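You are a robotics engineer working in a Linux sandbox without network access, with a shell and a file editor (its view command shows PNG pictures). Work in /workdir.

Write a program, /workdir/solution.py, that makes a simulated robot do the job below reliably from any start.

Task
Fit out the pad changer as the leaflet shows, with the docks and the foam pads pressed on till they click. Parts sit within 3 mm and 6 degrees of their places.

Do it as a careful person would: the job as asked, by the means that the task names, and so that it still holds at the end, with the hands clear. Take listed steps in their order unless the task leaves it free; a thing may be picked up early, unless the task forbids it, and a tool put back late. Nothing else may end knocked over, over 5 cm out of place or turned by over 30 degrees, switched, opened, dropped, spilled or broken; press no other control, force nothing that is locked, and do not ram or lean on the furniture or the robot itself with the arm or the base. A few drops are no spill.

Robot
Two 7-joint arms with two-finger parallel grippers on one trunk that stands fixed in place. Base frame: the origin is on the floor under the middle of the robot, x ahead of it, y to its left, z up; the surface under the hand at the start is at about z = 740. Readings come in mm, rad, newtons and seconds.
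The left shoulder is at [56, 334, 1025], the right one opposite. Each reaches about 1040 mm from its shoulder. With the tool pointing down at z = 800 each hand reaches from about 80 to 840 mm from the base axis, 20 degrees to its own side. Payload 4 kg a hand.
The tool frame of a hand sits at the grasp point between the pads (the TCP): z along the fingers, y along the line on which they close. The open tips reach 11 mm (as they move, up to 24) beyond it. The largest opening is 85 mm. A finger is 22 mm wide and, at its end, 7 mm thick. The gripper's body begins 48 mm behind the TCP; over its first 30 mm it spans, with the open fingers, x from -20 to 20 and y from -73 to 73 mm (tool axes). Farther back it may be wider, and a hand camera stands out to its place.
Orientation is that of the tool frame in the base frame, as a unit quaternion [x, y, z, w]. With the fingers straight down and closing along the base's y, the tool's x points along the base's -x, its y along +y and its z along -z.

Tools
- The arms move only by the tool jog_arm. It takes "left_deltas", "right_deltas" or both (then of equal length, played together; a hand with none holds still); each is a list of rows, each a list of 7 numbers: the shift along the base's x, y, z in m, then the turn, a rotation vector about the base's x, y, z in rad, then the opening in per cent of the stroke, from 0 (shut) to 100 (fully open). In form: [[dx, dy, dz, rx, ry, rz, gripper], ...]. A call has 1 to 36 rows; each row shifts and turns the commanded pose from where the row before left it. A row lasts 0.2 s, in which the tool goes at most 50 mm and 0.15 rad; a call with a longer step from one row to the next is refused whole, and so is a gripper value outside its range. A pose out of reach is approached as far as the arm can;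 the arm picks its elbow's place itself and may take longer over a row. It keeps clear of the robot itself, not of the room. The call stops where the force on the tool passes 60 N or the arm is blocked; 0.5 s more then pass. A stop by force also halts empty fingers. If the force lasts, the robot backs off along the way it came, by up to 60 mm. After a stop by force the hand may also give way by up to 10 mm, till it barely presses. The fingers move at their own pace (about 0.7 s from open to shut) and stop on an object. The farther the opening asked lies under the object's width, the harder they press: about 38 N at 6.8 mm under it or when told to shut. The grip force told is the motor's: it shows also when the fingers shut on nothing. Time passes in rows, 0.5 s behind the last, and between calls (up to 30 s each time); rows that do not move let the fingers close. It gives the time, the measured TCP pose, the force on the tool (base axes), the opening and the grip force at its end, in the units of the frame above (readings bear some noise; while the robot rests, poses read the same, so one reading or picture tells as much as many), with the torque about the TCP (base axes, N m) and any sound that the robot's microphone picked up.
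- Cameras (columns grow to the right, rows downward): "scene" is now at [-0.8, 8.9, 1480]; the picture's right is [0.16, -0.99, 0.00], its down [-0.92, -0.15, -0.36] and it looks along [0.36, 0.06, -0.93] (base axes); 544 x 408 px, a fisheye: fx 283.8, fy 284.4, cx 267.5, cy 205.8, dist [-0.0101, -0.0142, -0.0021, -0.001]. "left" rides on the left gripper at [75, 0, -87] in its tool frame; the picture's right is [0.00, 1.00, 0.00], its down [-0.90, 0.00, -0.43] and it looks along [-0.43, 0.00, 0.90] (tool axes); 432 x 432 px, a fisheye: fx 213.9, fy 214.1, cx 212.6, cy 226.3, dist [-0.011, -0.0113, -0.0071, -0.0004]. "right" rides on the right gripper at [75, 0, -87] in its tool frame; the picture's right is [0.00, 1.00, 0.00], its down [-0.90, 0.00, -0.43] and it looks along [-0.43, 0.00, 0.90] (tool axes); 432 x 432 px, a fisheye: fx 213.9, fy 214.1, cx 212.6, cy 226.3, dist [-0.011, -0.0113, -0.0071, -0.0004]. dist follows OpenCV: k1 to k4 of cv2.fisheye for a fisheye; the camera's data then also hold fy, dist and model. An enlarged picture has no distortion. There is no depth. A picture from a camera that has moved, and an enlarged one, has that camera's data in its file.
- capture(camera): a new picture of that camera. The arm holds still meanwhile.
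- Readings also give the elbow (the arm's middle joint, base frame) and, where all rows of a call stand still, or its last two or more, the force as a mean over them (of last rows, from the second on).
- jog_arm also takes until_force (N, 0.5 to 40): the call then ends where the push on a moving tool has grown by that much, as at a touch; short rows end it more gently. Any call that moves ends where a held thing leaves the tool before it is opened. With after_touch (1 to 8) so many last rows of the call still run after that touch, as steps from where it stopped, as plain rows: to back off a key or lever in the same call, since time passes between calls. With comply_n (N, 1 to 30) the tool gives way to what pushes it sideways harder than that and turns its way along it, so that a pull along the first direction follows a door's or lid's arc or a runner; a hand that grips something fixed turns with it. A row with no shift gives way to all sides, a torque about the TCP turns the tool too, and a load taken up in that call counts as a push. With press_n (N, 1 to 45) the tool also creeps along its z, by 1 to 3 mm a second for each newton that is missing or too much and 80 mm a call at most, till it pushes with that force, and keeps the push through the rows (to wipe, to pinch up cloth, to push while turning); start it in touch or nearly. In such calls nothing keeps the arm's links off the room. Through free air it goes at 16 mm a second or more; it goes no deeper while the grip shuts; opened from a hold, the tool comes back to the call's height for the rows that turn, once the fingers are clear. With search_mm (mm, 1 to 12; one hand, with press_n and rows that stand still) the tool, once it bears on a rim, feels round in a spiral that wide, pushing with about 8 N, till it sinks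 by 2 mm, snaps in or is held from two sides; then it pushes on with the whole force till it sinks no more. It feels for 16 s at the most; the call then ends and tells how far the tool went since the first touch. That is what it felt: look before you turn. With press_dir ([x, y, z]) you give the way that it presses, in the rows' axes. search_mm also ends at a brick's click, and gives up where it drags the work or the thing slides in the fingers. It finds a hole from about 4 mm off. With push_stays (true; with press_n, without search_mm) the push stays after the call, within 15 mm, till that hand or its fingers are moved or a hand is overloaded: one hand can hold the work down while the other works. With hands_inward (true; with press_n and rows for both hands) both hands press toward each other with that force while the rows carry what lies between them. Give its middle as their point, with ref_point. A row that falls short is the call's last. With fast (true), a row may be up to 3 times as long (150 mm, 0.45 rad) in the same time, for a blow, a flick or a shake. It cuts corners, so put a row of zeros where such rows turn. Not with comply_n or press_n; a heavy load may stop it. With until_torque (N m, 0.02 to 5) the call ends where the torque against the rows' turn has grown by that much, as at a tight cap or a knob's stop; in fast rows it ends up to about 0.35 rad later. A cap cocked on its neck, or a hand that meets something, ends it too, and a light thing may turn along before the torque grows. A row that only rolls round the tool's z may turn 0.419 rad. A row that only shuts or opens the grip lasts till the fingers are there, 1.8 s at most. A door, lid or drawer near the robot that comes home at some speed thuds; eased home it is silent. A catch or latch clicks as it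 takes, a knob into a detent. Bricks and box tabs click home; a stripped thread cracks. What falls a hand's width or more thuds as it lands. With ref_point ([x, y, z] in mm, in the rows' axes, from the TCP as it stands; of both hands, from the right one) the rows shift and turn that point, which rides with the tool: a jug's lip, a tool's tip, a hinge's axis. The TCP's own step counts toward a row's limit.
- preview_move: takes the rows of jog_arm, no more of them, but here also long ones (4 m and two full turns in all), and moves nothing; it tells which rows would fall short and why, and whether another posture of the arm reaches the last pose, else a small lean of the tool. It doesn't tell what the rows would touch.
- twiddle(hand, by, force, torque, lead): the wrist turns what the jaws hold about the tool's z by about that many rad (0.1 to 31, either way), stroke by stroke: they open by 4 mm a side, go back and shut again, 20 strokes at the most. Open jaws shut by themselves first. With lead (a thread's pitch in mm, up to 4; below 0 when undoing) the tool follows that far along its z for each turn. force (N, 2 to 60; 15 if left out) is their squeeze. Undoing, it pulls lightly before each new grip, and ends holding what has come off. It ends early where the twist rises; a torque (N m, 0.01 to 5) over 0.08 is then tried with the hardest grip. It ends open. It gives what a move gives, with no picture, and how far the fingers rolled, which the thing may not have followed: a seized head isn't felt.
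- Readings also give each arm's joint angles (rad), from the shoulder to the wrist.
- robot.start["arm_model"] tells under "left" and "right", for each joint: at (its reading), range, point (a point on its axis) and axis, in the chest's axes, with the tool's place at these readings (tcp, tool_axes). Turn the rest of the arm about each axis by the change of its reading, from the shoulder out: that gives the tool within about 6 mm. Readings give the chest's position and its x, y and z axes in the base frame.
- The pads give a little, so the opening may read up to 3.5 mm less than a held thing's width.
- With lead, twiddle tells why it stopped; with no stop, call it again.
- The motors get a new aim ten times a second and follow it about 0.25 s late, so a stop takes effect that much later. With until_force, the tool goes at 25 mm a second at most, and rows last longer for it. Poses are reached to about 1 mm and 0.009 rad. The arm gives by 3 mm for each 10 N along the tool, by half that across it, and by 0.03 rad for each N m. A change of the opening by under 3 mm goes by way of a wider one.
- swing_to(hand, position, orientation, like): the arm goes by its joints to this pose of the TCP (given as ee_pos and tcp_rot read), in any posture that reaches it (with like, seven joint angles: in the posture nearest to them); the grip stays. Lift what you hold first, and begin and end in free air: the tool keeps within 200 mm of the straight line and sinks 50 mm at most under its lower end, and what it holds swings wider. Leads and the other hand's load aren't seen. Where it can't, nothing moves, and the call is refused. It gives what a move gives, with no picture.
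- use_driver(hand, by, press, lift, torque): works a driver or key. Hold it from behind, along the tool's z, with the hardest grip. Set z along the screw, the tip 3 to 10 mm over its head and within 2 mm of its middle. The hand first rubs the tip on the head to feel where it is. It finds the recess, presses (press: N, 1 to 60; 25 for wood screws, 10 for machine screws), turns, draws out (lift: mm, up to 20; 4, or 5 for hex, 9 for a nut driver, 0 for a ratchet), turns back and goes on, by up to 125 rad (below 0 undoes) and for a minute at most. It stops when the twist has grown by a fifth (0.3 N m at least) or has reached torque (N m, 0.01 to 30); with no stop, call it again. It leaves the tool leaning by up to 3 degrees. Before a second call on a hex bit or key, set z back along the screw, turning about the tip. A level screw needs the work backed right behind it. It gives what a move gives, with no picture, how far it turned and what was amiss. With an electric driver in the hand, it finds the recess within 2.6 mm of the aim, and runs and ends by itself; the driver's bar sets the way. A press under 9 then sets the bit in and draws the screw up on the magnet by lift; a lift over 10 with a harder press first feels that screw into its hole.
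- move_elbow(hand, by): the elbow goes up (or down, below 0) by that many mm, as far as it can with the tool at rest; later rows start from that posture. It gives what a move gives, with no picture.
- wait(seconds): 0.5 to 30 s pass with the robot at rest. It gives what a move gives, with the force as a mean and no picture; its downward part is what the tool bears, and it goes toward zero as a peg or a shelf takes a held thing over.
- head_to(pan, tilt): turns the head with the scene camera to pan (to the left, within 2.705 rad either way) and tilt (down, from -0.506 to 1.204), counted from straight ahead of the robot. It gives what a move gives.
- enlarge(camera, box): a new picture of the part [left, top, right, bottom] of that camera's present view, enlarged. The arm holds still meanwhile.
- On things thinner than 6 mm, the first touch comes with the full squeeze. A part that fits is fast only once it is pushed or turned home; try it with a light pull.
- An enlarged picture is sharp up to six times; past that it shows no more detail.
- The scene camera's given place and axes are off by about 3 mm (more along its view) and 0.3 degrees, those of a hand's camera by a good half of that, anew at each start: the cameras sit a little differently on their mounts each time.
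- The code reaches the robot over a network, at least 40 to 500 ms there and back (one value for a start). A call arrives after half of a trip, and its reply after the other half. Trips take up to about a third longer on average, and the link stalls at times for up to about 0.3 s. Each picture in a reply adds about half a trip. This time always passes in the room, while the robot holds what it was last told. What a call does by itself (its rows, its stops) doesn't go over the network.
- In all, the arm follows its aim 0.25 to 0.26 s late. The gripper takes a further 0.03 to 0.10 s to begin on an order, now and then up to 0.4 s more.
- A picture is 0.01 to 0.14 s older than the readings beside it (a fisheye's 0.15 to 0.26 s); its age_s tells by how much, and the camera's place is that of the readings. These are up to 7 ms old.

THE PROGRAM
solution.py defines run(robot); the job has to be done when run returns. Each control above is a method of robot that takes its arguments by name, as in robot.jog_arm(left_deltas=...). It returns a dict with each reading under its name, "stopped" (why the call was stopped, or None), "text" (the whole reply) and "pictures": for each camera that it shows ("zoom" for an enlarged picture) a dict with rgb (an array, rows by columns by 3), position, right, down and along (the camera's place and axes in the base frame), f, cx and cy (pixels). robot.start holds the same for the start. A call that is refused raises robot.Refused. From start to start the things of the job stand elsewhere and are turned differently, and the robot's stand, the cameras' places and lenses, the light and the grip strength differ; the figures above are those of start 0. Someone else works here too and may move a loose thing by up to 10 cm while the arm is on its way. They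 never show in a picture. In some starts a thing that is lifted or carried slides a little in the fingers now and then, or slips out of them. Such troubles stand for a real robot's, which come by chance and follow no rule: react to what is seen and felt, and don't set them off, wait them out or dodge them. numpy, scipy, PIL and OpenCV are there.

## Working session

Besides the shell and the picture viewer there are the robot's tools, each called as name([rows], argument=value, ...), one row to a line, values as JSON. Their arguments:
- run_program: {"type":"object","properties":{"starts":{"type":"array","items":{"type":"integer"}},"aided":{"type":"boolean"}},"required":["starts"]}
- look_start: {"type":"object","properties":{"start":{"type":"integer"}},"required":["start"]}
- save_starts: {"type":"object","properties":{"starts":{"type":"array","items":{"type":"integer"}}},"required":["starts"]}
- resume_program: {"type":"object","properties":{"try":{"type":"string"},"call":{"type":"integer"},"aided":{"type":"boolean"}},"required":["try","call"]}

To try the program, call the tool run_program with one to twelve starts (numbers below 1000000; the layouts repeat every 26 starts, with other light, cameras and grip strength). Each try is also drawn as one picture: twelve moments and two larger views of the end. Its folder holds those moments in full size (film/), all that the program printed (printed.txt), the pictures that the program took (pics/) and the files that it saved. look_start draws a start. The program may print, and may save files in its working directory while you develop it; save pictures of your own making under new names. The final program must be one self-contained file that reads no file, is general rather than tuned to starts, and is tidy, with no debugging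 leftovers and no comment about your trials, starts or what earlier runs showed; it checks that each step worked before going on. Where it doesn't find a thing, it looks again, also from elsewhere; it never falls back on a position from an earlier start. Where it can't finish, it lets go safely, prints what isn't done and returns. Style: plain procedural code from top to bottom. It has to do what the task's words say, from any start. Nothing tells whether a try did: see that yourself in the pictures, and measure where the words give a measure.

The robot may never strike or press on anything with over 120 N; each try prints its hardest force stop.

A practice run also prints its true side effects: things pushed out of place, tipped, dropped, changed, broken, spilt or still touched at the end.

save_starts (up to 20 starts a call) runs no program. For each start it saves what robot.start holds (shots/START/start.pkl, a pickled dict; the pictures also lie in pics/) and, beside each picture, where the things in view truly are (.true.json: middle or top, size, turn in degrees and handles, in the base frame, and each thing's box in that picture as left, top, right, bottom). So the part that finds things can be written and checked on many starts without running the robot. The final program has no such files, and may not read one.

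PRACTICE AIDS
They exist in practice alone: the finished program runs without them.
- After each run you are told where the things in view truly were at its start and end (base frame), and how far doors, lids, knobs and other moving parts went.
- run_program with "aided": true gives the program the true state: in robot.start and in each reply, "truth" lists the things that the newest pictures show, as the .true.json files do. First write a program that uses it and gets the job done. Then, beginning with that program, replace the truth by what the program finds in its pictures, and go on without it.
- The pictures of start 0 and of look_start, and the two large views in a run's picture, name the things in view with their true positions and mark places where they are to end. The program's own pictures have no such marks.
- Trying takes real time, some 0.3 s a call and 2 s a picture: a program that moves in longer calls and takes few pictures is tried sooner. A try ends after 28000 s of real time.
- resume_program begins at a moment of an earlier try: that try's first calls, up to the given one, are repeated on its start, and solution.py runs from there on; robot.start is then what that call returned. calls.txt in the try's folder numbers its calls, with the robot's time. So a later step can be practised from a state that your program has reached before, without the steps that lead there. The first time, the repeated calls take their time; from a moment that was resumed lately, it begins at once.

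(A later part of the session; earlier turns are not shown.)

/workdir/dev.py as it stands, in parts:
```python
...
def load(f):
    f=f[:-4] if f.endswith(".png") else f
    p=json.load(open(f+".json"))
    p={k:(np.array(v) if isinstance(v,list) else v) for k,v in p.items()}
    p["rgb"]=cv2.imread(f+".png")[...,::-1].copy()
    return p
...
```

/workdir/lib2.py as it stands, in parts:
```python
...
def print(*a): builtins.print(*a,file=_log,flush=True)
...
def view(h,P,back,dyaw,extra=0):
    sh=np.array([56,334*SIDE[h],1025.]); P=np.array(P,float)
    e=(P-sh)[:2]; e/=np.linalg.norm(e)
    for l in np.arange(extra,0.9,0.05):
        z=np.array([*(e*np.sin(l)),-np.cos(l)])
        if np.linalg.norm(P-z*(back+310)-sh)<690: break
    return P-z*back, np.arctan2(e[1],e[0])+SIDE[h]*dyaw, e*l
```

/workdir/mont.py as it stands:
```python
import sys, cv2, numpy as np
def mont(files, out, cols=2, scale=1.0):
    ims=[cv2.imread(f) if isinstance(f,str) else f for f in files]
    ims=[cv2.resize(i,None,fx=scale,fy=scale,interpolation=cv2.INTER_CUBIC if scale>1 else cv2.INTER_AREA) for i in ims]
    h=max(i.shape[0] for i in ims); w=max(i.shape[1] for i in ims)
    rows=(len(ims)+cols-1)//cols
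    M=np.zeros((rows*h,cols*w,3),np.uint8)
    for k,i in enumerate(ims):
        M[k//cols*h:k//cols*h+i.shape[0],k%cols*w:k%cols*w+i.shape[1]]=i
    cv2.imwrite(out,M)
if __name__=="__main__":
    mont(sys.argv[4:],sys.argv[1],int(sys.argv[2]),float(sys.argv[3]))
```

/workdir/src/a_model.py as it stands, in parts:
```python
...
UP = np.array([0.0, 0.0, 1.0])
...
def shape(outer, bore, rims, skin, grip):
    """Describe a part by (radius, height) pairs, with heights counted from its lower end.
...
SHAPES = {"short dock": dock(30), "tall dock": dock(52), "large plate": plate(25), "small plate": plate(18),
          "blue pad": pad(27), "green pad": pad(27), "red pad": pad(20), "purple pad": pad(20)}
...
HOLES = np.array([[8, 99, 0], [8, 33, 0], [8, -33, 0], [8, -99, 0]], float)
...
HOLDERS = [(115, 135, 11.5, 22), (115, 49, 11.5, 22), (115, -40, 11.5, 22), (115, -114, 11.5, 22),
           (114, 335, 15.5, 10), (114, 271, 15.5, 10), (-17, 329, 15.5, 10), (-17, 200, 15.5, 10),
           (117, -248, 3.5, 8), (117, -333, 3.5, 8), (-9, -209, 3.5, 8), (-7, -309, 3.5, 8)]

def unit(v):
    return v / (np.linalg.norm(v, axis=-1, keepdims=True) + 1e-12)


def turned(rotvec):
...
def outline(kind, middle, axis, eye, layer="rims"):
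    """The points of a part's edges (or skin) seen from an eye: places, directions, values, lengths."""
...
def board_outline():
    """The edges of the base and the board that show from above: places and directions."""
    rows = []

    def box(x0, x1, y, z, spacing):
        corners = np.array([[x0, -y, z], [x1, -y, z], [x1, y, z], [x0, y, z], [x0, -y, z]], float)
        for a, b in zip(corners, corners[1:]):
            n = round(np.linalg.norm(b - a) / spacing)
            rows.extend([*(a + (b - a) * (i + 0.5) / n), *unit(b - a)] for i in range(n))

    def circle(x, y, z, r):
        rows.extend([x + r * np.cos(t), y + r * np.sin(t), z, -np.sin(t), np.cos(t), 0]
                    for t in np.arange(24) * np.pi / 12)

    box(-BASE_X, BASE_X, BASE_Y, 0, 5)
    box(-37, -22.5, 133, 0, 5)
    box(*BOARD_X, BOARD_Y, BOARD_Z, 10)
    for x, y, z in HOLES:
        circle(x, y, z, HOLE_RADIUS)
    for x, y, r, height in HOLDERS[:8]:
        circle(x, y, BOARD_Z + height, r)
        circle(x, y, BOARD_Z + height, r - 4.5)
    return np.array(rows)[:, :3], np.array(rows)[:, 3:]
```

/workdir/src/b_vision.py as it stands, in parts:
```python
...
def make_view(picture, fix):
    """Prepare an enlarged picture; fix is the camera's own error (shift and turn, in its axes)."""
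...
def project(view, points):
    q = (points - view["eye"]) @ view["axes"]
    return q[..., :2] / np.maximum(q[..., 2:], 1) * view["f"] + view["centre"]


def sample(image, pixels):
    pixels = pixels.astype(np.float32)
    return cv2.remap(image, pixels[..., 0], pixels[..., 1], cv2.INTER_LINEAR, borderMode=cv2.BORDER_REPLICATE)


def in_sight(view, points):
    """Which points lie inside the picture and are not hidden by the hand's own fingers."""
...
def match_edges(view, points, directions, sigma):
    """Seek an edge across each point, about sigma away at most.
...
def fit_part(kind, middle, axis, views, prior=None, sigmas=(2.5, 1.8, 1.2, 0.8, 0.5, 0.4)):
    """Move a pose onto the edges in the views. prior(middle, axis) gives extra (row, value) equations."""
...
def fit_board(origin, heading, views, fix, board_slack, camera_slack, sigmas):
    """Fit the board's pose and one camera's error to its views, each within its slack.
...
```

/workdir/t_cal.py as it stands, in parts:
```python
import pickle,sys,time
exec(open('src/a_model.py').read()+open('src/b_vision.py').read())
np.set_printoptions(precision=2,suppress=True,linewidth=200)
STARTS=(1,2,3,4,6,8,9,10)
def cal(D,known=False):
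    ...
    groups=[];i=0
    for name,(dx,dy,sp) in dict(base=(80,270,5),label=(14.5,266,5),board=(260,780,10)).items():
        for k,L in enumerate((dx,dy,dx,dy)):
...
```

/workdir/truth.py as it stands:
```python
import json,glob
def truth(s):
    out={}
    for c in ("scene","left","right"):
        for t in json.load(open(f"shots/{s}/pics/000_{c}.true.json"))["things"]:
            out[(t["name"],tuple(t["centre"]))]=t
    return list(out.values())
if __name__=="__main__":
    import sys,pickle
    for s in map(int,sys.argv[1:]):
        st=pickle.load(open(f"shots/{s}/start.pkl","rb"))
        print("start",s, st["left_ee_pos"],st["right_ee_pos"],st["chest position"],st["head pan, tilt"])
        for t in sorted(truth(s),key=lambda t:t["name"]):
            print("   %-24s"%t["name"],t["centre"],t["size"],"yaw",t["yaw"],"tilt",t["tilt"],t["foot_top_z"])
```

```bash
cd /workdir && python3 t_cal.py; python3 truth.py 0
```

```text
1 left [ 0.38  0.22 -0.57] -0.175 [ 0.01 -1.4  -1.27] [0.02 0.02 0.03] 0.56
1 right [0.28 0.01 0.83] -0.070 [1.83 0.74 0.96] [-0.03 -0.06  0.01] 0.56
1 scene [ 0. -0.  0.] 0.000 [-4.15  3.11  1.88] [ 0.23  0.14 -0.53] 0.48
2 left [ 0.6  -0.18 -1.9 ] -0.065 [-0.24  0.39 -1.3 ] [-0.14  0.06  0.05] 0.52
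2 right [ 0.02 -0.17 -0.19] -0.057 [-1.09 -2.13 -3.36] [ 0.08 -0.02  0.02] 0.54
2 scene [ 0. -0.  0.] -0.000 [-0.3   0.78 -2.63] [ 0.13  0.15 -0.25] 0.45
3 left [-0.62  0.51  0.65] -0.131 [0.12 0.69 0.5 ] [-0.12 -0.11 -0.04] 0.53
3 right [-0.48  0.21  0.42] 0.035 [-0.34  0.98 -0.1 ] [-0.23  0.05  0.01] 0.54
3 scene [ 0. -0. -0.] -0.000 [-1.4   1.27 -5.63] [ 0.   -0.15 -0.22] 0.52
4 left [ 0.7   0.34 -1.14] -0.010 [ 0.97 -1.61 -0.46] [-0.09  0.08  0.02] 0.54
4 right [ 0.22  0.54 -0.81] 0.131 [-0.46  0.39 -1.64] [-0.25 -0.08 -0.02] 0.54
4 scene [ 0. -0. -0.] -0.000 [-0.6   0.96 -7.24] [-0.2   0.11 -0.28] 0.51
6 left [-0.07 -0.22  0.31] -0.257 [-0.88  1.29  2.11] [0.02 0.05 0.08] 0.53
6 right [-0.22 -0.32  0.1 ] -0.031 [ 0.61 -0.01  1.45] [-0.02 -0.01  0.03] 0.57
6 scene [ 0. -0.  0.] -0.000 [-0.6   3.95  5.41] [ 0.25 -0.02 -0.26] 0.47
8 left [ 0.36 -0.16 -2.08] 0.004 [ 0.39  0.3  -0.54] [-0.07 -0.06  0.04] 0.51
8 right [-0.11 -0.1  -0.46] -0.066 [0.39 1.69 0.76] [-0.09 -0.06 -0.  ] 0.55
8 scene [ 0. -0. -0.] -0.000 [-1.6  -0.16 -2.35] [-0.14 -0.11 -0.27] 0.50
9 left [-0.2  0.6 -0.8] -0.041 [ 1.57 -0.08  0.4 ] [-0.   -0.    0.01] 0.51
9 right [-0.31  0.3  -0.45] -0.132 [ 0.8   0.43 -2.25] [-0.15  0.01 -0.02] 0.55
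9 scene [-0. -0.  0.] 0.000 [-3.25  0.47  2.65] [ 0.22  0.27 -0.29] 0.46
10 left [-0.12  0.02 -0.35] -0.191 [ 0.05 -0.37  2.25] [ 0.01 -0.2  -0.1 ] 0.53
10 right [ 0.36 -0.02 -0.66] -0.169 [ 1.33 -0.77 -2.06] [-0.12 -0.11 -0.16] 0.52
10 scene [ 0. -0.  0.] -0.000 [-0.73  1.99 -1.02] [ 0.07 -0.11 -0.47] 0.52
base0 [   0. -135.    0.] [0.   0.01 0.42] n=561 rms 0.46
base1 [40.  0.  0.] [-0.22  0.    0.47] n=2055 rms 0.32
base2 [  0. 135.   0.] [ 0.    0.47 -0.42] n=452 rms 0.57
base3 [-40.   0.   0.] [-0.08  0.   -1.01] n=2151 rms 0.34
label0 [ -29.75 -133.      0.  ] [0.   1.15 2.91] n=62 rms 0.64
label1 [-22.5   0.    0. ] [0.07 0.   2.54] n=1412 rms 0.66
label2 [-29.75 133.     0.  ] [ 0.   -0.13  1.14] n=80 rms 0.45
label3 [-37.  -0.   0.] [ 0.67  0.   -0.25] n=894 rms 0.78
board0 [  45. -390.  -18.] [ 0.   -0.09  0.16] n=1 rms 0.11
board1 [175.   0. -18.] [ 0.28  0.   -0.57] n=1462 rms 0.33
board2 [ 45. 390. -18.] [0. 0. 0.] n=0 rms 0.00
board3 [-85.   0. -18.] [-0.42  0.   -1.3 ] n=1407 rms 0.37
circ0 [ 8. 99.  0.] [-0.12  0.32 -0.77  0.11] n=799 rms 0.47
circ1 [ 8. 33.  0.] [-0.05  0.16 -1.29  0.16] n=791 rms 0.51
circ2 [  8. -33.   0.] [-0.03 -0.02 -1.23  0.15] n=810 rms 0.48
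circ3 [  8. -99.   0.] [-0.17 -0.03 -0.3  -0.01] n=853 rms 0.45
circ4 [115. 135.   4.] [-0.08  0.01  0.04 -0.11] n=198 rms 0.78
circ5 [115. 135.   4.] [ 0.97  0.34 -0.48  0.42] n=223 rms 0.64
circ6 [115.  49.   4.] [-0.18 -0.01  0.01  0.04] n=274 rms 0.81
circ7 [115.  49.   4.] [0.59 0.14 0.07 0.3 ] n=288 rms 0.71
circ8 [115. -40.   4.] [-0.25 -0.07 -0.03  0.01] n=264 rms 0.83
circ9 [115. -40.   4.] [ 0.74 -0.01  0.08  0.47] n=300 rms 0.68
circ10 [ 115. -114.    4.] [-0.12 -0.06 -0.   -0.04] n=184 rms 0.79
circ11 [ 115. -114.    4.] [ 0.78 -0.21 -0.1   0.35] n=190 rms 0.72
circ12 [114. 335.  -8.] [ 0.31 -0.05  0.22  0.4 ] n=1 rms 1.15
circ13 [114. 335.  -8.] [0.6  0.18 0.79 0.02] n=4 rms 0.48
circ14 [114. 271.  -8.] [-0.09 -0.13  0.75 -0.67] n=42 rms 1.02
circ15 [114. 271.  -8.] [0.64 0.56 0.49 0.92] n=70 rms 0.73
circ16 [-17. 329.  -8.] [0. 0. 0. 0.] n=0 rms 0.00
circ17 [-17. 329.  -8.] [0. 0. 0. 0.] n=0 rms 0.00
circ18 [-17. 200.  -8.] [-0.05 -0.33  0.52 -0.4 ] n=215 rms 0.91
circ19 [-17. 200.  -8.] [ 0.07 -0.47  0.85  0.63] n=247 rms 0.78
start 0 [460.1, 289.5, 1033.4] [521.9, -151.2, 1012.3] [-0.1, -0.0, 1024.8] [0.159, 1.201]
   blue spot pad            [792.0, -334.0, 755.0] [54.0, 54.0, 20.0] yaw 65.0 tilt 11 [739.0, 771.0]
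   green spot pad           [638.0, -306.0, 760.0] [54.0, 54.0, 20.0] yaw -71.0 tilt 0 [750.0, 770.0]
   large backing plate      [759.0, 402.0, 771.0] [50.0, 50.0, 42.0] yaw -41.0 tilt 0 [750.0, 792.0]
   large backing plate      [695.0, 145.0, 771.0] [50.0, 50.0, 42.0] yaw -153.0 tilt 0 [750.0, 792.0]
   pad changer base         [590.0, 55.0, 759.0] [270.0, 80.0, 18.0] yaw -90.0 tilt 0 [750.0, 768.0]
   pad changer kit board    [635.0, 55.0, 756.0] [780.0, 260.0, 32.0] yaw -90.0 tilt 0 [740.0, 772.0]
   purple spot pad          [779.0, -194.0, 756.0] [40.0, 40.0, 20.0] yaw 98.0 tilt 19 [739.0, 773.0]
   red spot pad             [629.0, -234.0, 760.0] [40.0, 40.0, 20.0] yaw -3.0 tilt 0 [750.0, 770.0]
   short dock               [482.0, 168.0, 755.0] [28.0, 28.0, 30.0] yaw 6.0 tilt 0 [740.0, 770.0]
   short dock               [510.0, 383.0, 765.0] [28.0, 28.0, 30.0] yaw 16.0 tilt 0 [750.0, 780.0]
   small backing plate      [786.0, 245.0, 754.0] [36.0, 36.0, 42.0] yaw -141.0 tilt 63 [723.0, 785.0]
   small backing plate      [698.0, 227.0, 771.0] [36.0, 36.0, 42.0] yaw -4.0 tilt 0 [750.0, 792.0]
   tall dock                [802.0, 309.0, 766.0] [28.0, 28.0, 52.0] yaw 135.0 tilt 0 [740.0, 792.0]
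   tall dock                [573.0, 331.0, 776.0] [28.0, 28.0, 52.0] yaw -3.0 tilt 0 [750.0, 802.0]
```

```bash
cd /workdir && python3 -c "
import pickle,numpy as np
from mont import mont
D=pickle.load(open('data/1.pkl','rb'))
mont([p['rgb'][...,::-1] for p in D['base']['left']+D['base']['right']],'v/b.png',3,1.2)
"
```

```text
(no output)
```

View /workdir/v/b.png

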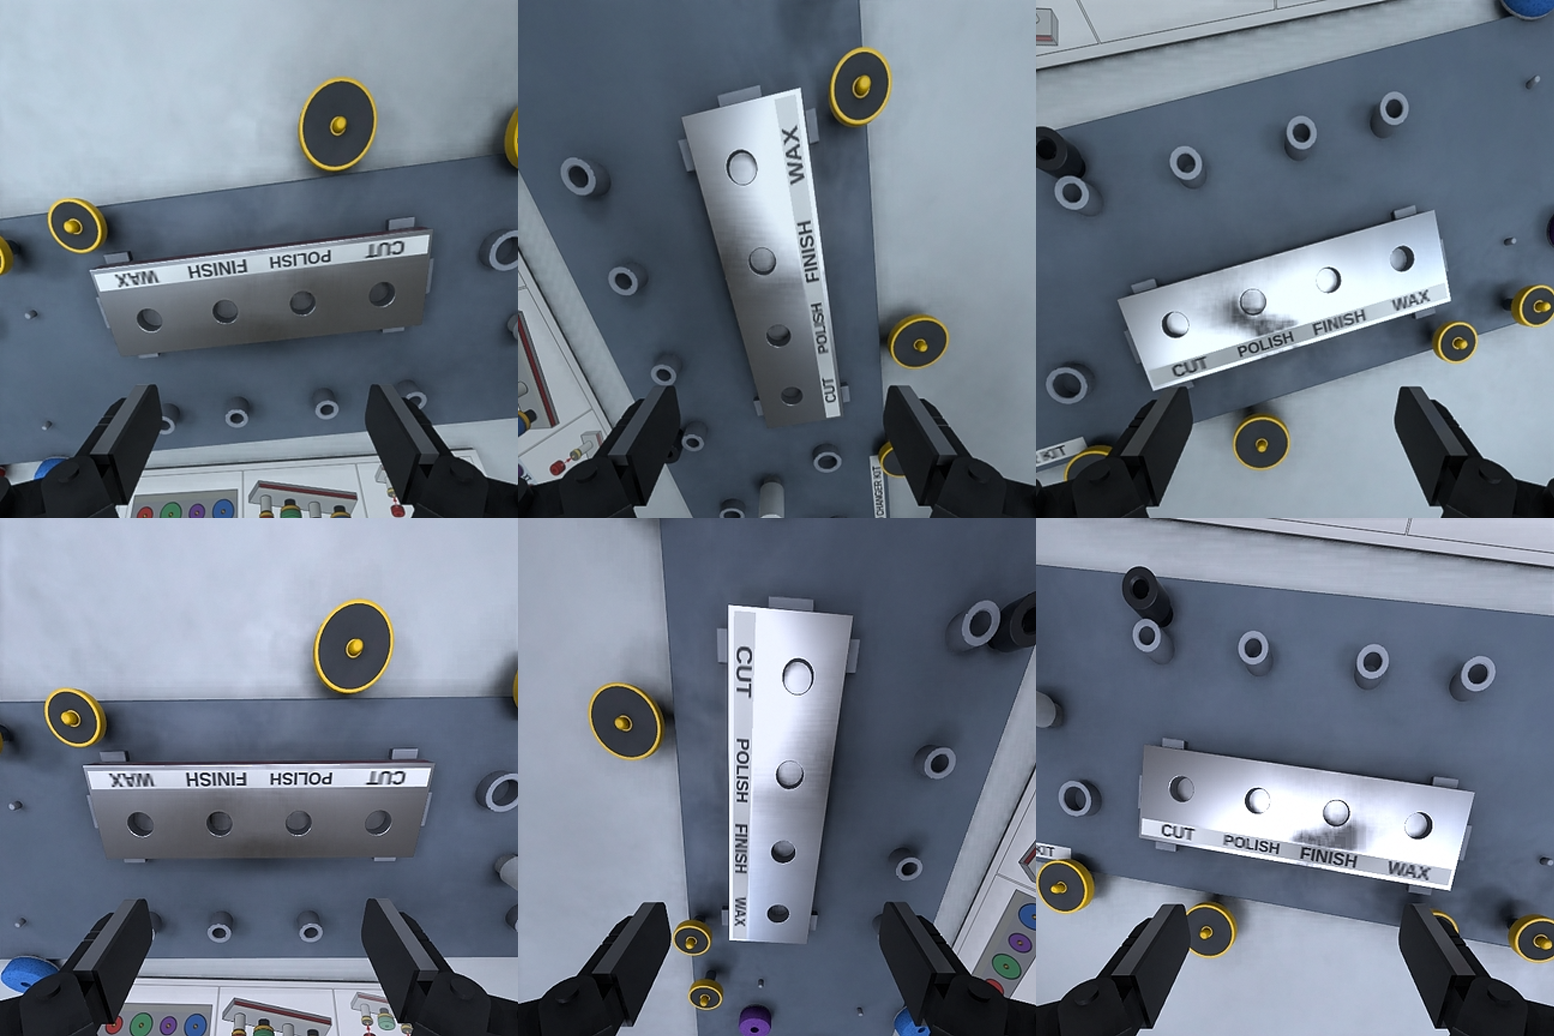

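```bash
cd /workdir && cat > t_avg.py <<'E'
from t_cal import *
from mont import mont
V=[]
for s in STARTS:
    D=pickle.load(open(f'data/{s}.pkl','rb'))
    B,out=cal(D,True)
    for h in ('left','right'):
        V+=[(B,v) for v in out[h][4]]
def avg(z,x0,x1,y0,y1,res):
    X,Y=np.meshgrid(np.arange(x1,x0,-res),np.arange(y1,y0,-res),indexing='ij')
    P=np.stack([X,Y,X*0+z],-1);acc=0;n=0
    for B,v in V:
        px=project(v,P+B);ok=((px>0)&(px<431)).all(-1)&(px[...,1]<320)
        g=np.hypot(sample(v['dx'],px),sample(v['dy'],px)).mean(-1)
        acc=acc+np.minimum(g,8)*ok;n=n+ok
    return np.clip(acc/(n+1e-6)*32,0,255).astype(np.uint8)
a=avg(0,-60,140,-160,160,0.25);b=avg(4,90,140,-160,160,0.25);
cv2.imwrite('v/avg.png',np.vstack([a,b]))
E
python3 t_avg.py
```

```text
(no output)
```

View /workdir/v/avg.png

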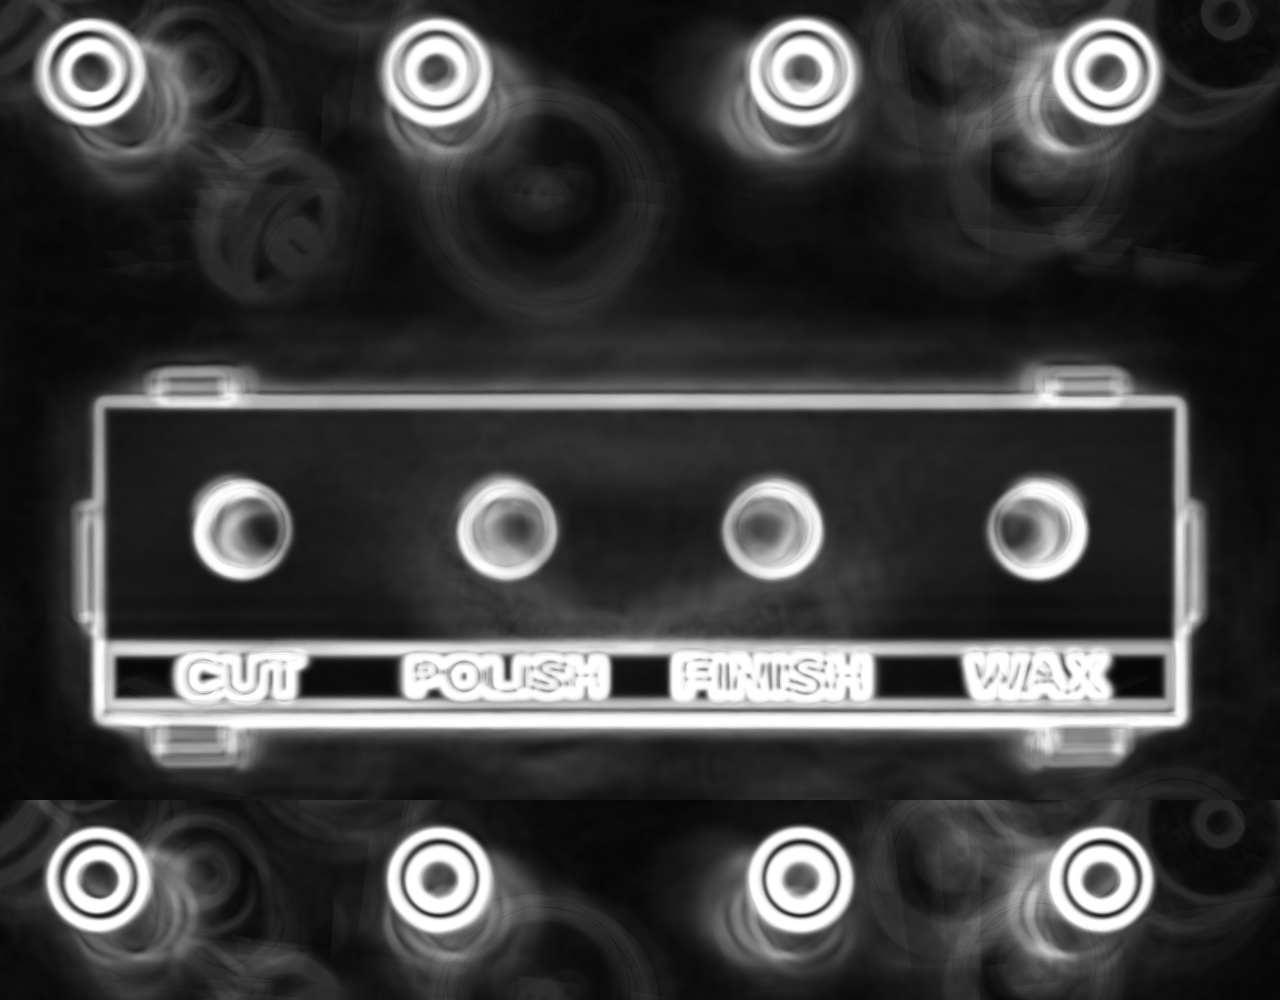

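```bash
cd /workdir && sed -i 's/^HOLDERS = .*/HOLDERS = [(120, 135, 11.5, 22), (120, 50, 11.5, 22), (120, -40, 11.5, 22), (120, -115, 11.5, 22),/; s/box(-37, -22.5, 133, 0, 5)/box(-36, -22, 132, 0.3, 5)/; s/circle(x, y, BOARD_Z + height, r - 4.5)/circle(x, y, BOARD_Z + height, r - 5)/' src/a_model.py && cat > t_avg.py <<'E'
from t_cal import *
V=[]
for s in STARTS:
    D=pickle.load(open(f'data/{s}.pkl','rb'))
    B,out=cal(D,True)
    V+=[(B,v) for v in out['scene'][4]]
    for t,h,pics in D['parts']:
        V+=[(B,make_view(p,out[h][2])) for p in pics]
    for h in ('left','right'):
        V+=[(B,v) for v in out[h][4]]
def avg(z,x0,x1,y0,y1,res):
    X,Y=np.meshgrid(np.arange(x1,x0,-res),np.arange(y1,y0,-res),indexing='ij')
    P=np.stack([X,Y,X*0+z],-1);acc=0;n=0
    for B,v in V:
        px=project(v,P+B);ok=((px>0)&(px<v['rgb'].shape[0]-1)).all(-1)&(px[...,1]<(320 if v['rgb'].shape[0]==432 else 600))
        g=np.hypot(sample(v['dx'],px),sample(v['dy'],px)).mean(-1)
        acc=acc+np.minimum(g,5)*ok;n=n+ok
    return np.clip(acc/(n+1e-6)*55,0,255).astype(np.uint8)
a=avg(-8,-100,200,150,400,0.333);b=avg(-10,-100,200,-400,-150,0.333);
cv2.imwrite('v/avg.png',np.hstack([a,b]))
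E
python3 t_avg.py
```

```text
(no output)
```

View /workdir/v/avg.png

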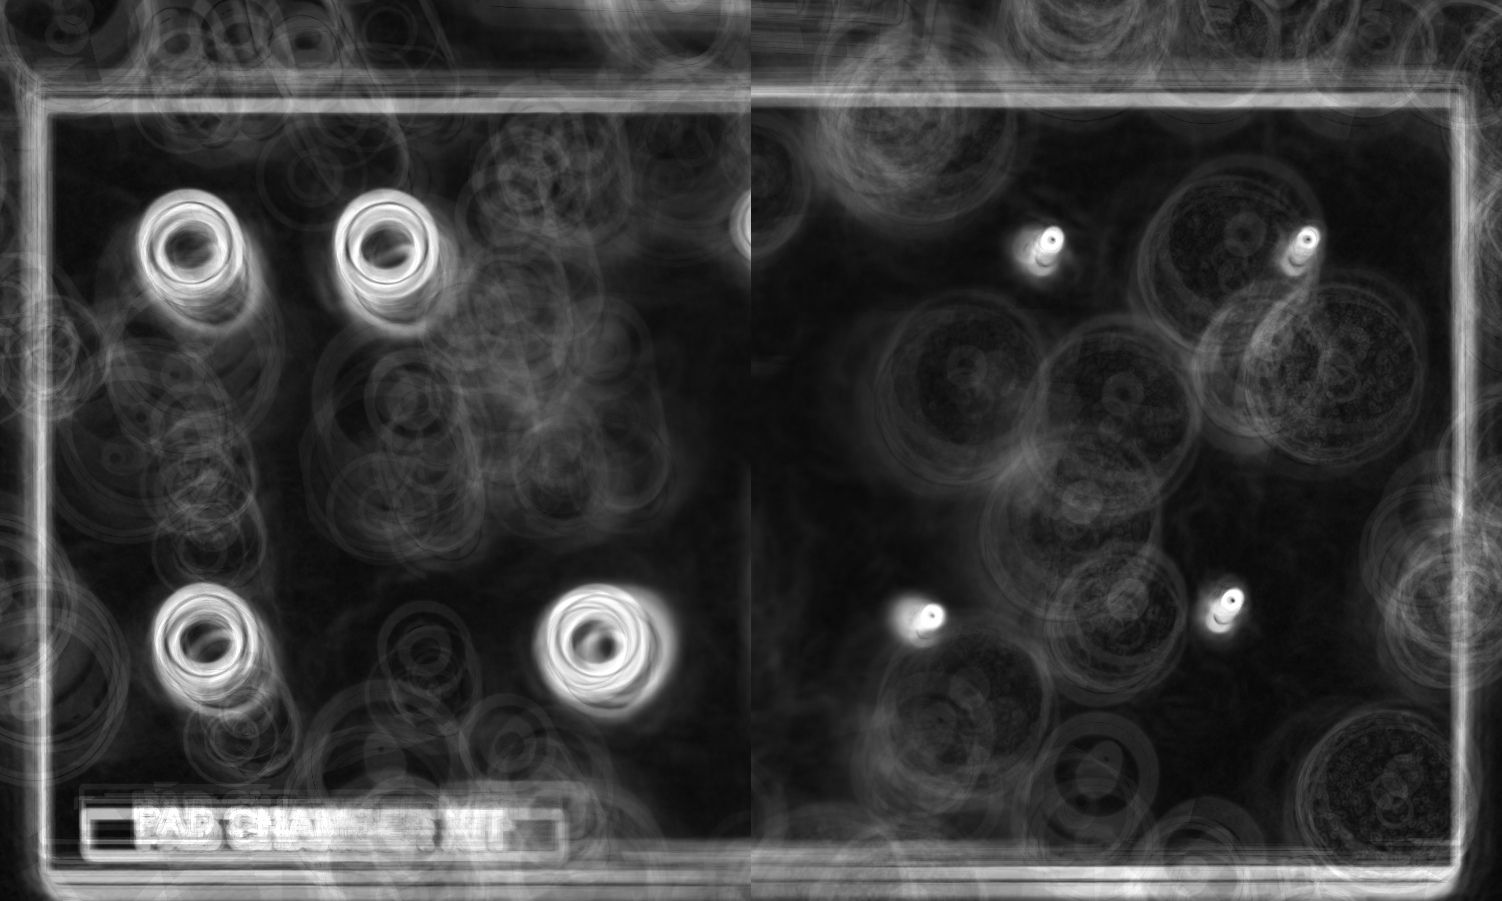

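```bash
cd /workdir && cat > t_fitc.py <<'E'
from t_cal import *
V=[]
for s in STARTS:
    D=pickle.load(open(f'data/{s}.pkl','rb'))
    B,out=cal(D,True)
    V+=[(B,v) for v in out['scene'][4]]
    for t,h,pics in D['parts']:
        V+=[(B,make_view(p,out[h][2])) for p in pics]
    for h in ('left','right'):
        V+=[(B,v) for v in out[h][4]]
def fitc(x,y,z,r):
    t=np.arange(24)*np.pi/12;rad=np.stack([np.cos(t),np.sin(t),0*t],1);T=np.stack([-np.sin(t),np.cos(t),0*t],1)
    q=np.array([x,y,z,r],float)
    for sg in (1.5,1,1,.7,.5,.5):
        M=np.eye(4)*.1;b=np.zeros(4);n=0;e=0
        for B,v in V:
            P=B+q[:3]+rad*q[3]
            if not in_sight(v,P).all(): continue
            a,m,f,sh=match_edges(v,P,T,sg);w=f*sh
            A=np.hstack([a,(a*rad).sum(1,keepdims=True)]);M+=A.T*w@A;b+=A.T@(w*m);n+=w.sum();e+=(w*m*m).sum()
        q+=np.linalg.solve(M,b)
    print(q,'n %.0f rms %.2f'%(n,np.sqrt(e/n)))
for x,y in ((115,335),(115,270),(-15,330),(-15,200)):
    fitc(x,y,-4,15.5);fitc(x,y,-4,10.5)
for y in (135,50,-40,-115): fitc(120,y,4,11.5);fitc(120,y,4,6.5)
for x,y in ((117,-248),(117,-333),(-7,-209),(-3,-309)): fitc(x,y,-6,2.5)
for x,y,z in HOLES: fitc(x,y,z,10.7)
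E
python3 t_fitc.py
```

```text
[114.79 334.95  -3.34  15.73] n 286 rms 0.23
[114.78 334.94  -3.6   10.73] n 369 rms 0.26
[114.84 270.01  -3.39  15.75] n 664 rms 0.23
[114.84 270.    -3.64  10.65] n 686 rms 0.28
[-15.3  330.16  -3.25  15.7 ] n 328 rms 0.27
[-15.27 330.18  -3.6   10.72] n 338 rms 0.26
[-15.12 200.12  -3.58  15.75] n 870 rms 0.32
[-15.12 200.18  -3.9   10.6 ] n 1027 rms 0.34
[119.9  135.1    4.51  11.56] n 984 rms 0.31
[119.89 135.08   4.27   6.44] n 994 rms 0.31
[119.98  50.09   4.38  11.55] n 1354 rms 0.26
[119.97  50.08   4.18   6.41] n 1398 rms 0.28
[120.02 -39.98   4.28  11.55] n 1418 rms 0.24
[120.07 -39.98   4.01   6.4 ] n 1439 rms 0.28
[ 119.97 -115.      4.32   11.55] n 955 rms 0.31
[ 119.98 -115.04    4.07    6.43] n 976 rms 0.33
[ 119.92 -250.04   -9.52    2.41] n 797 rms 0.36
[ 117.21 -333.72   -6.75    2.31] n 242 rms 0.33
[  -5.25 -209.93   -9.42    2.31] n 865 rms 0.35
[  -2.83 -308.43   -6.27    2.27] n 189 rms 0.26
[ 7.82 99.01 -0.24 10.61] n 950 rms 0.44
[ 7.78 33.01 -0.23 10.6 ] n 1085 rms 0.47
[  7.73 -32.84  -0.13  10.57] n 1106 rms 0.44
[  7.65 -98.8    0.05  10.49] n 994 rms 0.43
```

```bash
cd /workdir && python3 - <<'E'
s=open('src/a_model.py').read()
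a=s.index('           (114, 335');b=s.index('\n\n\ndef unit')
s=s[:a]+'''           (115, 335, 15.7, 14), (115, 270, 15.7, 14), (-15, 330, 15.7, 14), (-15, 200, 15.7, 14),
           (120, -250, 2.5, 8), (120, -335, 2.5, 8), (-5, -210, 2.5, 8), (-5, -310, 2.5, 8)]'''+s[b:]
open('src/a_model.py','w').write(s)
E
sed -i 's/(14.5,266,5)/(14,264,5)/' t_cal.py; python3 t_cal.py | cut -c1-100
```

```text
1 left [ 0.24  0.26 -0.46] -0.128 [-0.02 -1.22 -0.85] [0.06 0.03 0.01] 0.80
1 right [0.24 0.04 0.27] -0.034 [1.81 0.72 1.92] [ 0.   -0.05 -0.02] 0.75
1 scene [ 0. -0.  0.] 0.000 [-3.62  0.4   0.44] [ 0.14  0.12 -0.08] 0.88
2 left [ 0.56 -0.08 -1.91] -0.032 [-0.15  0.53 -0.89] [-0.11  0.05  0.03] 0.73
2 right [-0.08 -0.14  0.07] -0.014 [-1.39 -2.08 -3.24] [ 0.08  0.03 -0.03] 0.75
2 scene [-0.  0. -0.] 0.000 [ 0.7  -1.59 -4.31] [0.05 0.11 0.24] 0.84
3 left [-0.85  0.62  1.19] -0.031 [0.17 1.08 0.57] [-0.07 -0.09 -0.11] 0.78
3 right [-0.52  0.34  0.25] 0.095 [-0.49  0.86  0.53] [-0.24  0.09 -0.04] 0.74
3 scene [ 0. -0.  0.] -0.000 [-1.54  1.83 -5.43] [ 0.03 -0.14 -0.23] 0.86
4 left [ 0.58  0.45 -1.41] 0.100 [ 1.1  -1.43  0.32] [-0.03  0.08 -0.05] 0.78
4 right [ 0.13  0.67 -0.54] 0.191 [-0.64  0.44 -1.43] [-0.25 -0.03 -0.06] 0.73
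4 scene [ 0. -0.  0.] -0.000 [-0.76  2.13 -7.25] [-0.15  0.12 -0.28] 0.85
6 left [-0.12 -0.13 -0.02] -0.163 [-0.67  1.72  2.91] [0.12 0.04 0.02] 0.78
6 right [-0.2  -0.23 -0.47] 0.019 [ 0.61 -0.11  2.39] [-0.    0.01 -0.01] 0.78
6 scene [0. 0. 0.] 0.000 [0.24 3.12 4.44] [ 0.31 -0.05  0.19] 0.88
8 left [ 0.38 -0.07 -2.05] 0.038 [ 0.59  0.51 -0.13] [-0.03 -0.1   0.01] 0.71
8 right [-0.2  -0.04 -0.46] -0.013 [0.25 1.77 1.14] [-0.07 -0.04 -0.05] 0.77
8 scene [-0. -0. -0.] -0.000 [-1.88 -0.58 -2.16] [-0.17 -0.1  -0.28] 0.86
9 left [-0.34  0.76 -0.77] 0.079 [1.78 0.25 1.07] [ 0.07 -0.01 -0.08] 0.74
9 right [-0.32  0.4  -0.64] -0.061 [ 0.6   0.48 -1.58] [-0.12  0.06 -0.08] 0.75
9 scene [-0. -0. -0.] 0.000 [-4.73 -0.6   1.86] [0.27 0.36 0.14] 0.88
10 left [-0.08  0.12 -1.37] -0.091 [-0.   -0.52  3.77] [ 0.05 -0.19 -0.19] 0.74
10 right [ 0.21  0.   -0.5 ] -0.140 [ 0.89 -0.78 -1.65] [-0.13 -0.04 -0.2 ] 0.76
10 scene [ 0. -0.  0.] -0.000 [-0.5   1.34 -0.99] [ 0.03 -0.13 -0.48] 0.88
base0 [   0. -135.    0.] [0.   0.23 0.48] n=563 rms 0.45
base1 [40.  0.  0.] [-0.36  0.    0.74] n=2017 rms 0.33
base2 [  0. 135.   0.] [ 0.    0.24 -0.26] n=486 rms 0.55
base3 [-40.   0.   0.] [-0.01  0.   -0.75] n=2173 rms 0.35
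label0 [ -29.  -132.     0.3] [0.   0.58 2.36] n=54 rms 0.62
label1 [-22.   -0.    0.3] [-0.17  0.    2.36] n=1495 rms 0.59
label2 [-29.  132.    0.3] [0.   0.29 1.23] n=59 rms 0.37
label3 [-36.    0.    0.3] [ 0.17  0.   -1.41] n=1324 rms 0.58
board0 [  45. -390.  -18.] [ 0.    0.13 -0.23] n=1 rms 0.17
board1 [175.   0. -18.] [ 0.13  0.   -0.7 ] n=1375 rms 0.38
board2 [ 45. 390. -18.] [0. 0. 0.] n=0 rms 0.00
board3 [-85.   0. -18.] [-0.28  0.   -1.21] n=1440 rms 0.38
circ0 [ 8. 99.  0.] [-0.11  0.13 -0.65  0.08] n=823 rms 0.45
circ1 [ 8. 33.  0.] [-0.05  0.11 -1.22  0.16] n=804 rms 0.50
circ2 [  8. -33.   0.] [-0.09  0.05 -1.01  0.12] n=816 rms 0.48
circ3 [  8. -99.   0.] [-0.22  0.09 -0.26 -0.05] n=841 rms 0.46
circ4 [120. 135.   4.] [ 0.15  0.3  -0.02  0.08] n=665 rms 0.33
circ5 [120. 135.   4.] [ 0.09  0.23 -0.13 -0.08] n=689 rms 0.33
circ6 [120.  50.   4.] [0.09 0.16 0.07 0.06] n=941 rms 0.29
circ7 [120.  50.   4.] [ 0.1   0.15 -0.12 -0.11] n=972 rms 0.31
circ8 [120. -40.   4.] [0.02 0.03 0.11 0.05] n=967 rms 0.28
circ9 [120. -40.   4.] [ 0.04  0.05 -0.06 -0.13] n=968 rms 0.32
circ10 [ 120. -115.    4.] [ 0.03 -0.09  0.02  0.06] n=633 rms 0.35
circ11 [ 120. -115.    4.] [ 0.02 -0.08 -0.14 -0.1 ] n=641 rms 0.38
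circ12 [115. 335.  -4.] [-0.11  0.25  0.34  0.72] n=8 rms 0.33
circ13 [115. 335.  -4.] [ 0.29  0.07  0.34 -0.65] n=7 rms 0.24
circ14 [115. 270.  -4.] [ 0.29  0.62 -0.21  0.3 ] n=121 rms 0.43
circ15 [115. 270.  -4.] [ 0.42  0.54 -0.33 -0.65] n=115 rms 0.44
circ16 [-15. 330.  -4.] [0. 0. 0. 0.] n=0 rms 0.00
circ17 [-15. 330.  -4.] [0. 0. 0. 0.] n=0 rms 0.00
circ18 [-15. 200.  -4.] [-0.06  0.46 -0.    0.08] n=619 rms 0.34
circ19 [-15. 200.  -4.] [-0.03  0.29 -0.05 -0.2 ] n=648 rms 0.35
```

```bash
cd /workdir && sed -i '/box(-36, -22, 132, 0.3, 5)/d' src/a_model.py && cat > t_common.py <<'E'
import pickle,sys,time,os
exec(open('src/a_model.py').read()+open('src/b_vision.py').read())
from mont import mont
np.set_printoptions(precision=2,suppress=True,linewidth=200)
STARTS=(1,2,3,4,6,8,9,10)
def kind_of(t): return t['name'].replace('spot ','').replace('backing ','')
def load(s):
    D=pickle.load(open(f'data/{s}.pkl','rb'))
    B=np.array([t for t in D['truth'] if 'base' in t['name']][0]['centre'])+[0,0,9]
    fix={}
    o,hd=B,0
    for h in('left','right','scene'):
        views=[make_view(p,np.zeros(6)) for p in (D['base'][h] if h!='scene' else D['head'])]
        o,hd,fix[h],sc=fit_board(o,hd,views,np.zeros(6),np.array([1,1,.1,1e-4] if h=='left' else [1e-3,1e-3,1e-3,1e-5]),np.array([2,2,3,.004,.004,.004] if h!='scene' else [3,3,6,.006,.006,.006]),(5,4,3,2,1.5,1,.7,.5,.4,.4))
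    D['B'],D['fix']=o,fix
    return D
def draw(view,parts,scale=2):
    im=cv2.resize(view['rgb'][...,::-1],None,fx=scale,fy=scale,interpolation=cv2.INTER_CUBIC)
    for p in parts:
        P=outline(p['kind'],p['middle'],p['axis'],view['eye'])[0]
        for u,v in (project(view,P)+.5)*scale-.5: cv2.circle(im,(int(round(u)),int(round(v))),1,(255,0,255),-1)
    return im
E
cat > t_dim.py <<'E'
from t_common import *
from collections import defaultdict
acc=defaultdict(list)
for s in STARTS:
    D=load(s)
    for t,h,pics in D['parts']:
        if t['tilt']>0: continue
        k=kind_of(t);V=[make_view(p,D['fix'][h]) for p in pics];c=np.array(t['centre'])
        pr=lambda m,a:[(np.array([0,0,10.,0,0,0]),10*(c[2]-m[2])),(np.array([0,0,0,300.,0,0]),300*a[1]),(np.array([0,0,0,0,300.,0]),-300*a[0])]
        p=fit_part(k,c,UP,V,pr)
        acc[k].append((p,V,c))
for k,L in acc.items():
    print(k,len(L),'score',np.array([p['score'] for p,V,c in L]),'err',np.std([p['middle']-c for p,V,c in L],0))
    f=SHAPES[k];rims=np.unique(np.round(np.c_[np.hypot(*f['rims'][:,:2].T),f['rims'][:,2]],2),axis=0)
    R=defaultdict(list)
    for p,V,c in L:
        for v in V:
            P,T,w,l=outline(k,p['middle'],p['axis'],v['eye'])
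            a,m,fi,sh=match_edges(v,P,T,.8)
            q=P-p['middle'];r=np.hypot(q[:,0],q[:,1]);z=q[:,2]+f['height']/2;rad=unit(q*[1,1,0])
            for i in range(len(P)):
                key=(round(r[i],0),round(z[i]*2)/2) if abs(T[i,2])<.05 else ('wall',round(r[i]))
                R[key].append([a[i]@rad[i],a[i,2],m[i],fi[i]*sh[i],sh[i],r[i]])
    for key,x in sorted(R.items(),key=str):
        x=np.array(x);A=x[:,:2];W=x[:,3]
        if len(x)<20: continue
        d=np.linalg.solve(A.T*W@A+np.eye(2)*.3,A.T@(W*x[:,2]))
        print('   ',key,'r %.1f'%x[:,5].mean(),'dr,dz',d,'n',len(x),'fit %.2f'%(W.sum()/x[:,4].sum()),'rms %.2f'%np.sqrt((W*(x[:,2]-A@d)**2).sum()/W.sum()))
E
python3 t_dim.py | sed 's/np.float64//g'
```

```text
large plate 15 score [0.56 0.6  0.53 0.69 0.72 0.58 0.63 0.71 0.71 0.62 0.68 0.58 0.64 0.74 0.73] err [0.36 0.4  0.01]
    ('wall', 25) r 25.0 dr,dz [0.03 0.02] n 300 fit 0.89 rms 0.30
    ('wall', 4) r 4.0 dr,dz [0.19 0.04] n 182 fit 0.52 rms 0.52
    ((23.0), 34.0) r 23.3 dr,dz [-0.35  0.19] n 2430 fit 0.86 rms 0.26
    ((25.0), 24.0) r 25.0 dr,dz [-0.12  0.59] n 1090 fit 0.86 rms 0.25
    ((25.0), 33.0) r 24.8 dr,dz [0.27 0.45] n 2610 fit 0.78 rms 0.38
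    ((3.0), 41.0) r 3.2 dr,dz [0.04 0.51] n 360 fit 0.62 rms 0.45
    ((5.0), 34.0) r 5.0 dr,dz [0.07 0.17] n 368 fit 0.88 rms 0.28
short dock 12 score [0.66 0.72 0.66 0.59 0.63 0.66 0.72 0.68 0.71 0.74 0.67 0.74] err [0.34 0.32 0.01]
    ('wall', 14) r 14.0 dr,dz [-0.04 -0.01] n 480 fit 0.78 rms 0.31
    ((10.0), 0.5) r 10.2 dr,dz [0.26 1.34] n 78 fit 0.76 rms 0.29
    ((14.0), 12.0) r 14.0 dr,dz [-0.    0.37] n 576 fit 0.80 rms 0.32
    ((14.0), 30.0) r 14.0 dr,dz [-0.13  0.2 ] n 1176 fit 0.78 rms 0.31
    ((6.0), 28.5) r 6.5 dr,dz [-0.13  0.2 ] n 277 fit 0.83 rms 0.30
    ((7.0), 0.0) r 6.5 dr,dz [ 0.25 -0.09] n 116 fit 0.46 rms 0.36
    ((7.0), 28.5) r 6.5 dr,dz [0.07 0.02] n 275 fit 0.79 rms 0.37
    ((8.0), 30.0) r 8.0 dr,dz [-0.17  0.61] n 672 fit 0.76 rms 0.26
tall dock 12 score [0.88 0.87 0.63 0.62 0.84 0.8  0.67 0.9  0.88 0.88 0.78 0.6 ] err [0.36 0.37 0.01]
    ('wall', 14) r 14.0 dr,dz [ 0.03 -0.02] n 1056 fit 0.93 rms 0.22
    ((10.0), 0.5) r 10.2 dr,dz [-0.04  0.04] n 22 fit 0.80 rms 0.32
    ((14.0), 12.0) r 14.0 dr,dz [-0.02  1.06] n 576 fit 0.87 rms 0.22
    ((14.0), 52.0) r 14.0 dr,dz [-0.01  0.25] n 1176 fit 0.85 rms 0.26
    ((6.0), 50.5) r 6.5 dr,dz [-0.12  0.46] n 274 fit 0.87 rms 0.25
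    ((7.0), 50.5) r 6.5 dr,dz [0.   0.42] n 278 fit 0.83 rms 0.33
    ((8.0), 52.0) r 8.0 dr,dz [-0.21  0.87] n 672 fit 0.61 rms 0.32
small plate 14 score [0.7  0.53 0.51 0.57 0.62 0.73 0.73 0.72 0.69 0.67 0.64 0.65 0.59 0.62] err [0.36 0.41 0.01]
    ('wall', 18) r 18.0 dr,dz [0.   0.02] n 280 fit 0.84 rms 0.38
    ('wall', 4) r 4.0 dr,dz [0.22 0.07] n 174 fit 0.62 rms 0.42
    ((16.0), 34.0) r 16.3 dr,dz [-0.32  0.23] n 1596 fit 0.85 rms 0.30
    ((18.0), 24.0) r 18.0 dr,dz [-0.13  0.68] n 790 fit 0.84 rms 0.27
    ((18.0), 33.0) r 17.8 dr,dz [0.21 0.65] n 1736 fit 0.79 rms 0.40
    ((3.0), 41.0) r 3.2 dr,dz [0.09 0.48] n 336 fit 0.62 rms 0.46
    ((5.0), 34.0) r 5.0 dr,dz [0.04 0.19] n 352 fit 0.86 rms 0.31
purple pad 7 score [0.52 0.51 0.52 0.54 0.52 0.6  0.54] err [0.35 0.41 0.01]
    ('wall', 20) r 20.0 dr,dz [-0.02  0.01] n 280 fit 0.77 rms 0.41
    ((19.0), 0.0) r 19.5 dr,dz [-0.17 -0.06] n 69 fit 0.83 rms 0.31
    ((20.0), 0.0) r 19.5 dr,dz [-0.07  0.08] n 207 fit 0.90 rms 0.25
    ((20.0), 2.0) r 20.0 dr,dz [-0.09 -0.04] n 450 fit 0.83 rms 0.34
    ((20.0), 20.0) r 20.0 dr,dz [-0.34 -0.15] n 980 fit 0.50 rms 0.52
    ((5.0), 0.0) r 5.0 dr,dz [0.44 0.01] n 58 fit 0.43 rms 0.41
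    ((5.0), 20.0) r 5.0 dr,dz [ 0.07 -0.24] n 238 fit 0.82 rms 0.36
green pad 6 score [0.51 0.57 0.52 0.49 0.5  0.49] err [0.35 0.38 0.01]
    ('wall', 27) r 27.0 dr,dz [-0.03  0.  ] n 240 fit 0.79 rms 0.40
    ((26.0), 0.0) r 26.5 dr,dz [-0.12 -0.02] n 43 fit 0.88 rms 0.21
    ((27.0), 0.0) r 26.5 dr,dz [0.22 0.99] n 221 fit 0.88 rms 0.26
    ((27.0), 2.0) r 27.0 dr,dz [-0.06  0.07] n 464 fit 0.83 rms 0.33
    ((27.0), 20.0) r 27.0 dr,dz [-0.35 -0.35] n 1128 fit 0.49 rms 0.54
    ((5.0), 0.0) r 5.0 dr,dz [ 0.61 -0.31] n 56 fit 0.40 rms 0.41
    ((5.0), 20.0) r 5.0 dr,dz [ 0.08 -0.35] n 204 fit 0.82 rms 0.37
red pad 3 score [0.55 0.54 0.44] err [0.12 0.43 0.  ]
    ('wall', 20) r 20.0 dr,dz [-0.03  0.01] n 120 fit 0.76 rms 0.43
    ((20.0), 0.0) r 19.5 dr,dz [0.28 1.57] n 115 fit 0.71 rms 0.30
    ((20.0), 2.0) r 20.0 dr,dz [0.1  0.92] n 194 fit 0.75 rms 0.34
    ((20.0), 20.0) r 20.0 dr,dz [-0.31 -0.05] n 420 fit 0.51 rms 0.49
    ((5.0), 0.0) r 5.0 dr,dz [0.3  0.38] n 24 fit 0.52 rms 0.25
    ((5.0), 20.0) r 5.0 dr,dz [ 0.07 -0.46] n 102 fit 0.78 rms 0.40
blue pad 5 score [0.53 0.52 0.49 0.5  0.53] err [0.24 0.49 0.  ]
    ('wall', 27) r 27.0 dr,dz [-0.09  0.01] n 200 fit 0.77 rms 0.43
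    ((26.0), 0.0) r 26.5 dr,dz [-0.01  0.7 ] n 47 fit 0.86 rms 0.24
    ((27.0), 0.0) r 26.5 dr,dz [0.24 1.46] n 175 fit 0.89 rms 0.21
    ((27.0), 2.0) r 27.0 dr,dz [-0.01  0.53] n 388 fit 0.84 rms 0.33
    ((27.0), 20.0) r 27.0 dr,dz [-0.33 -0.17] n 940 fit 0.48 rms 0.53
    ((5.0), 0.0) r 5.0 dr,dz [ 0.43 -0.14] n 44 fit 0.47 rms 0.41
    ((5.0), 20.0) r 5.0 dr,dz [ 0.07 -0.56] n 170 fit 0.81 rms 0.37
```

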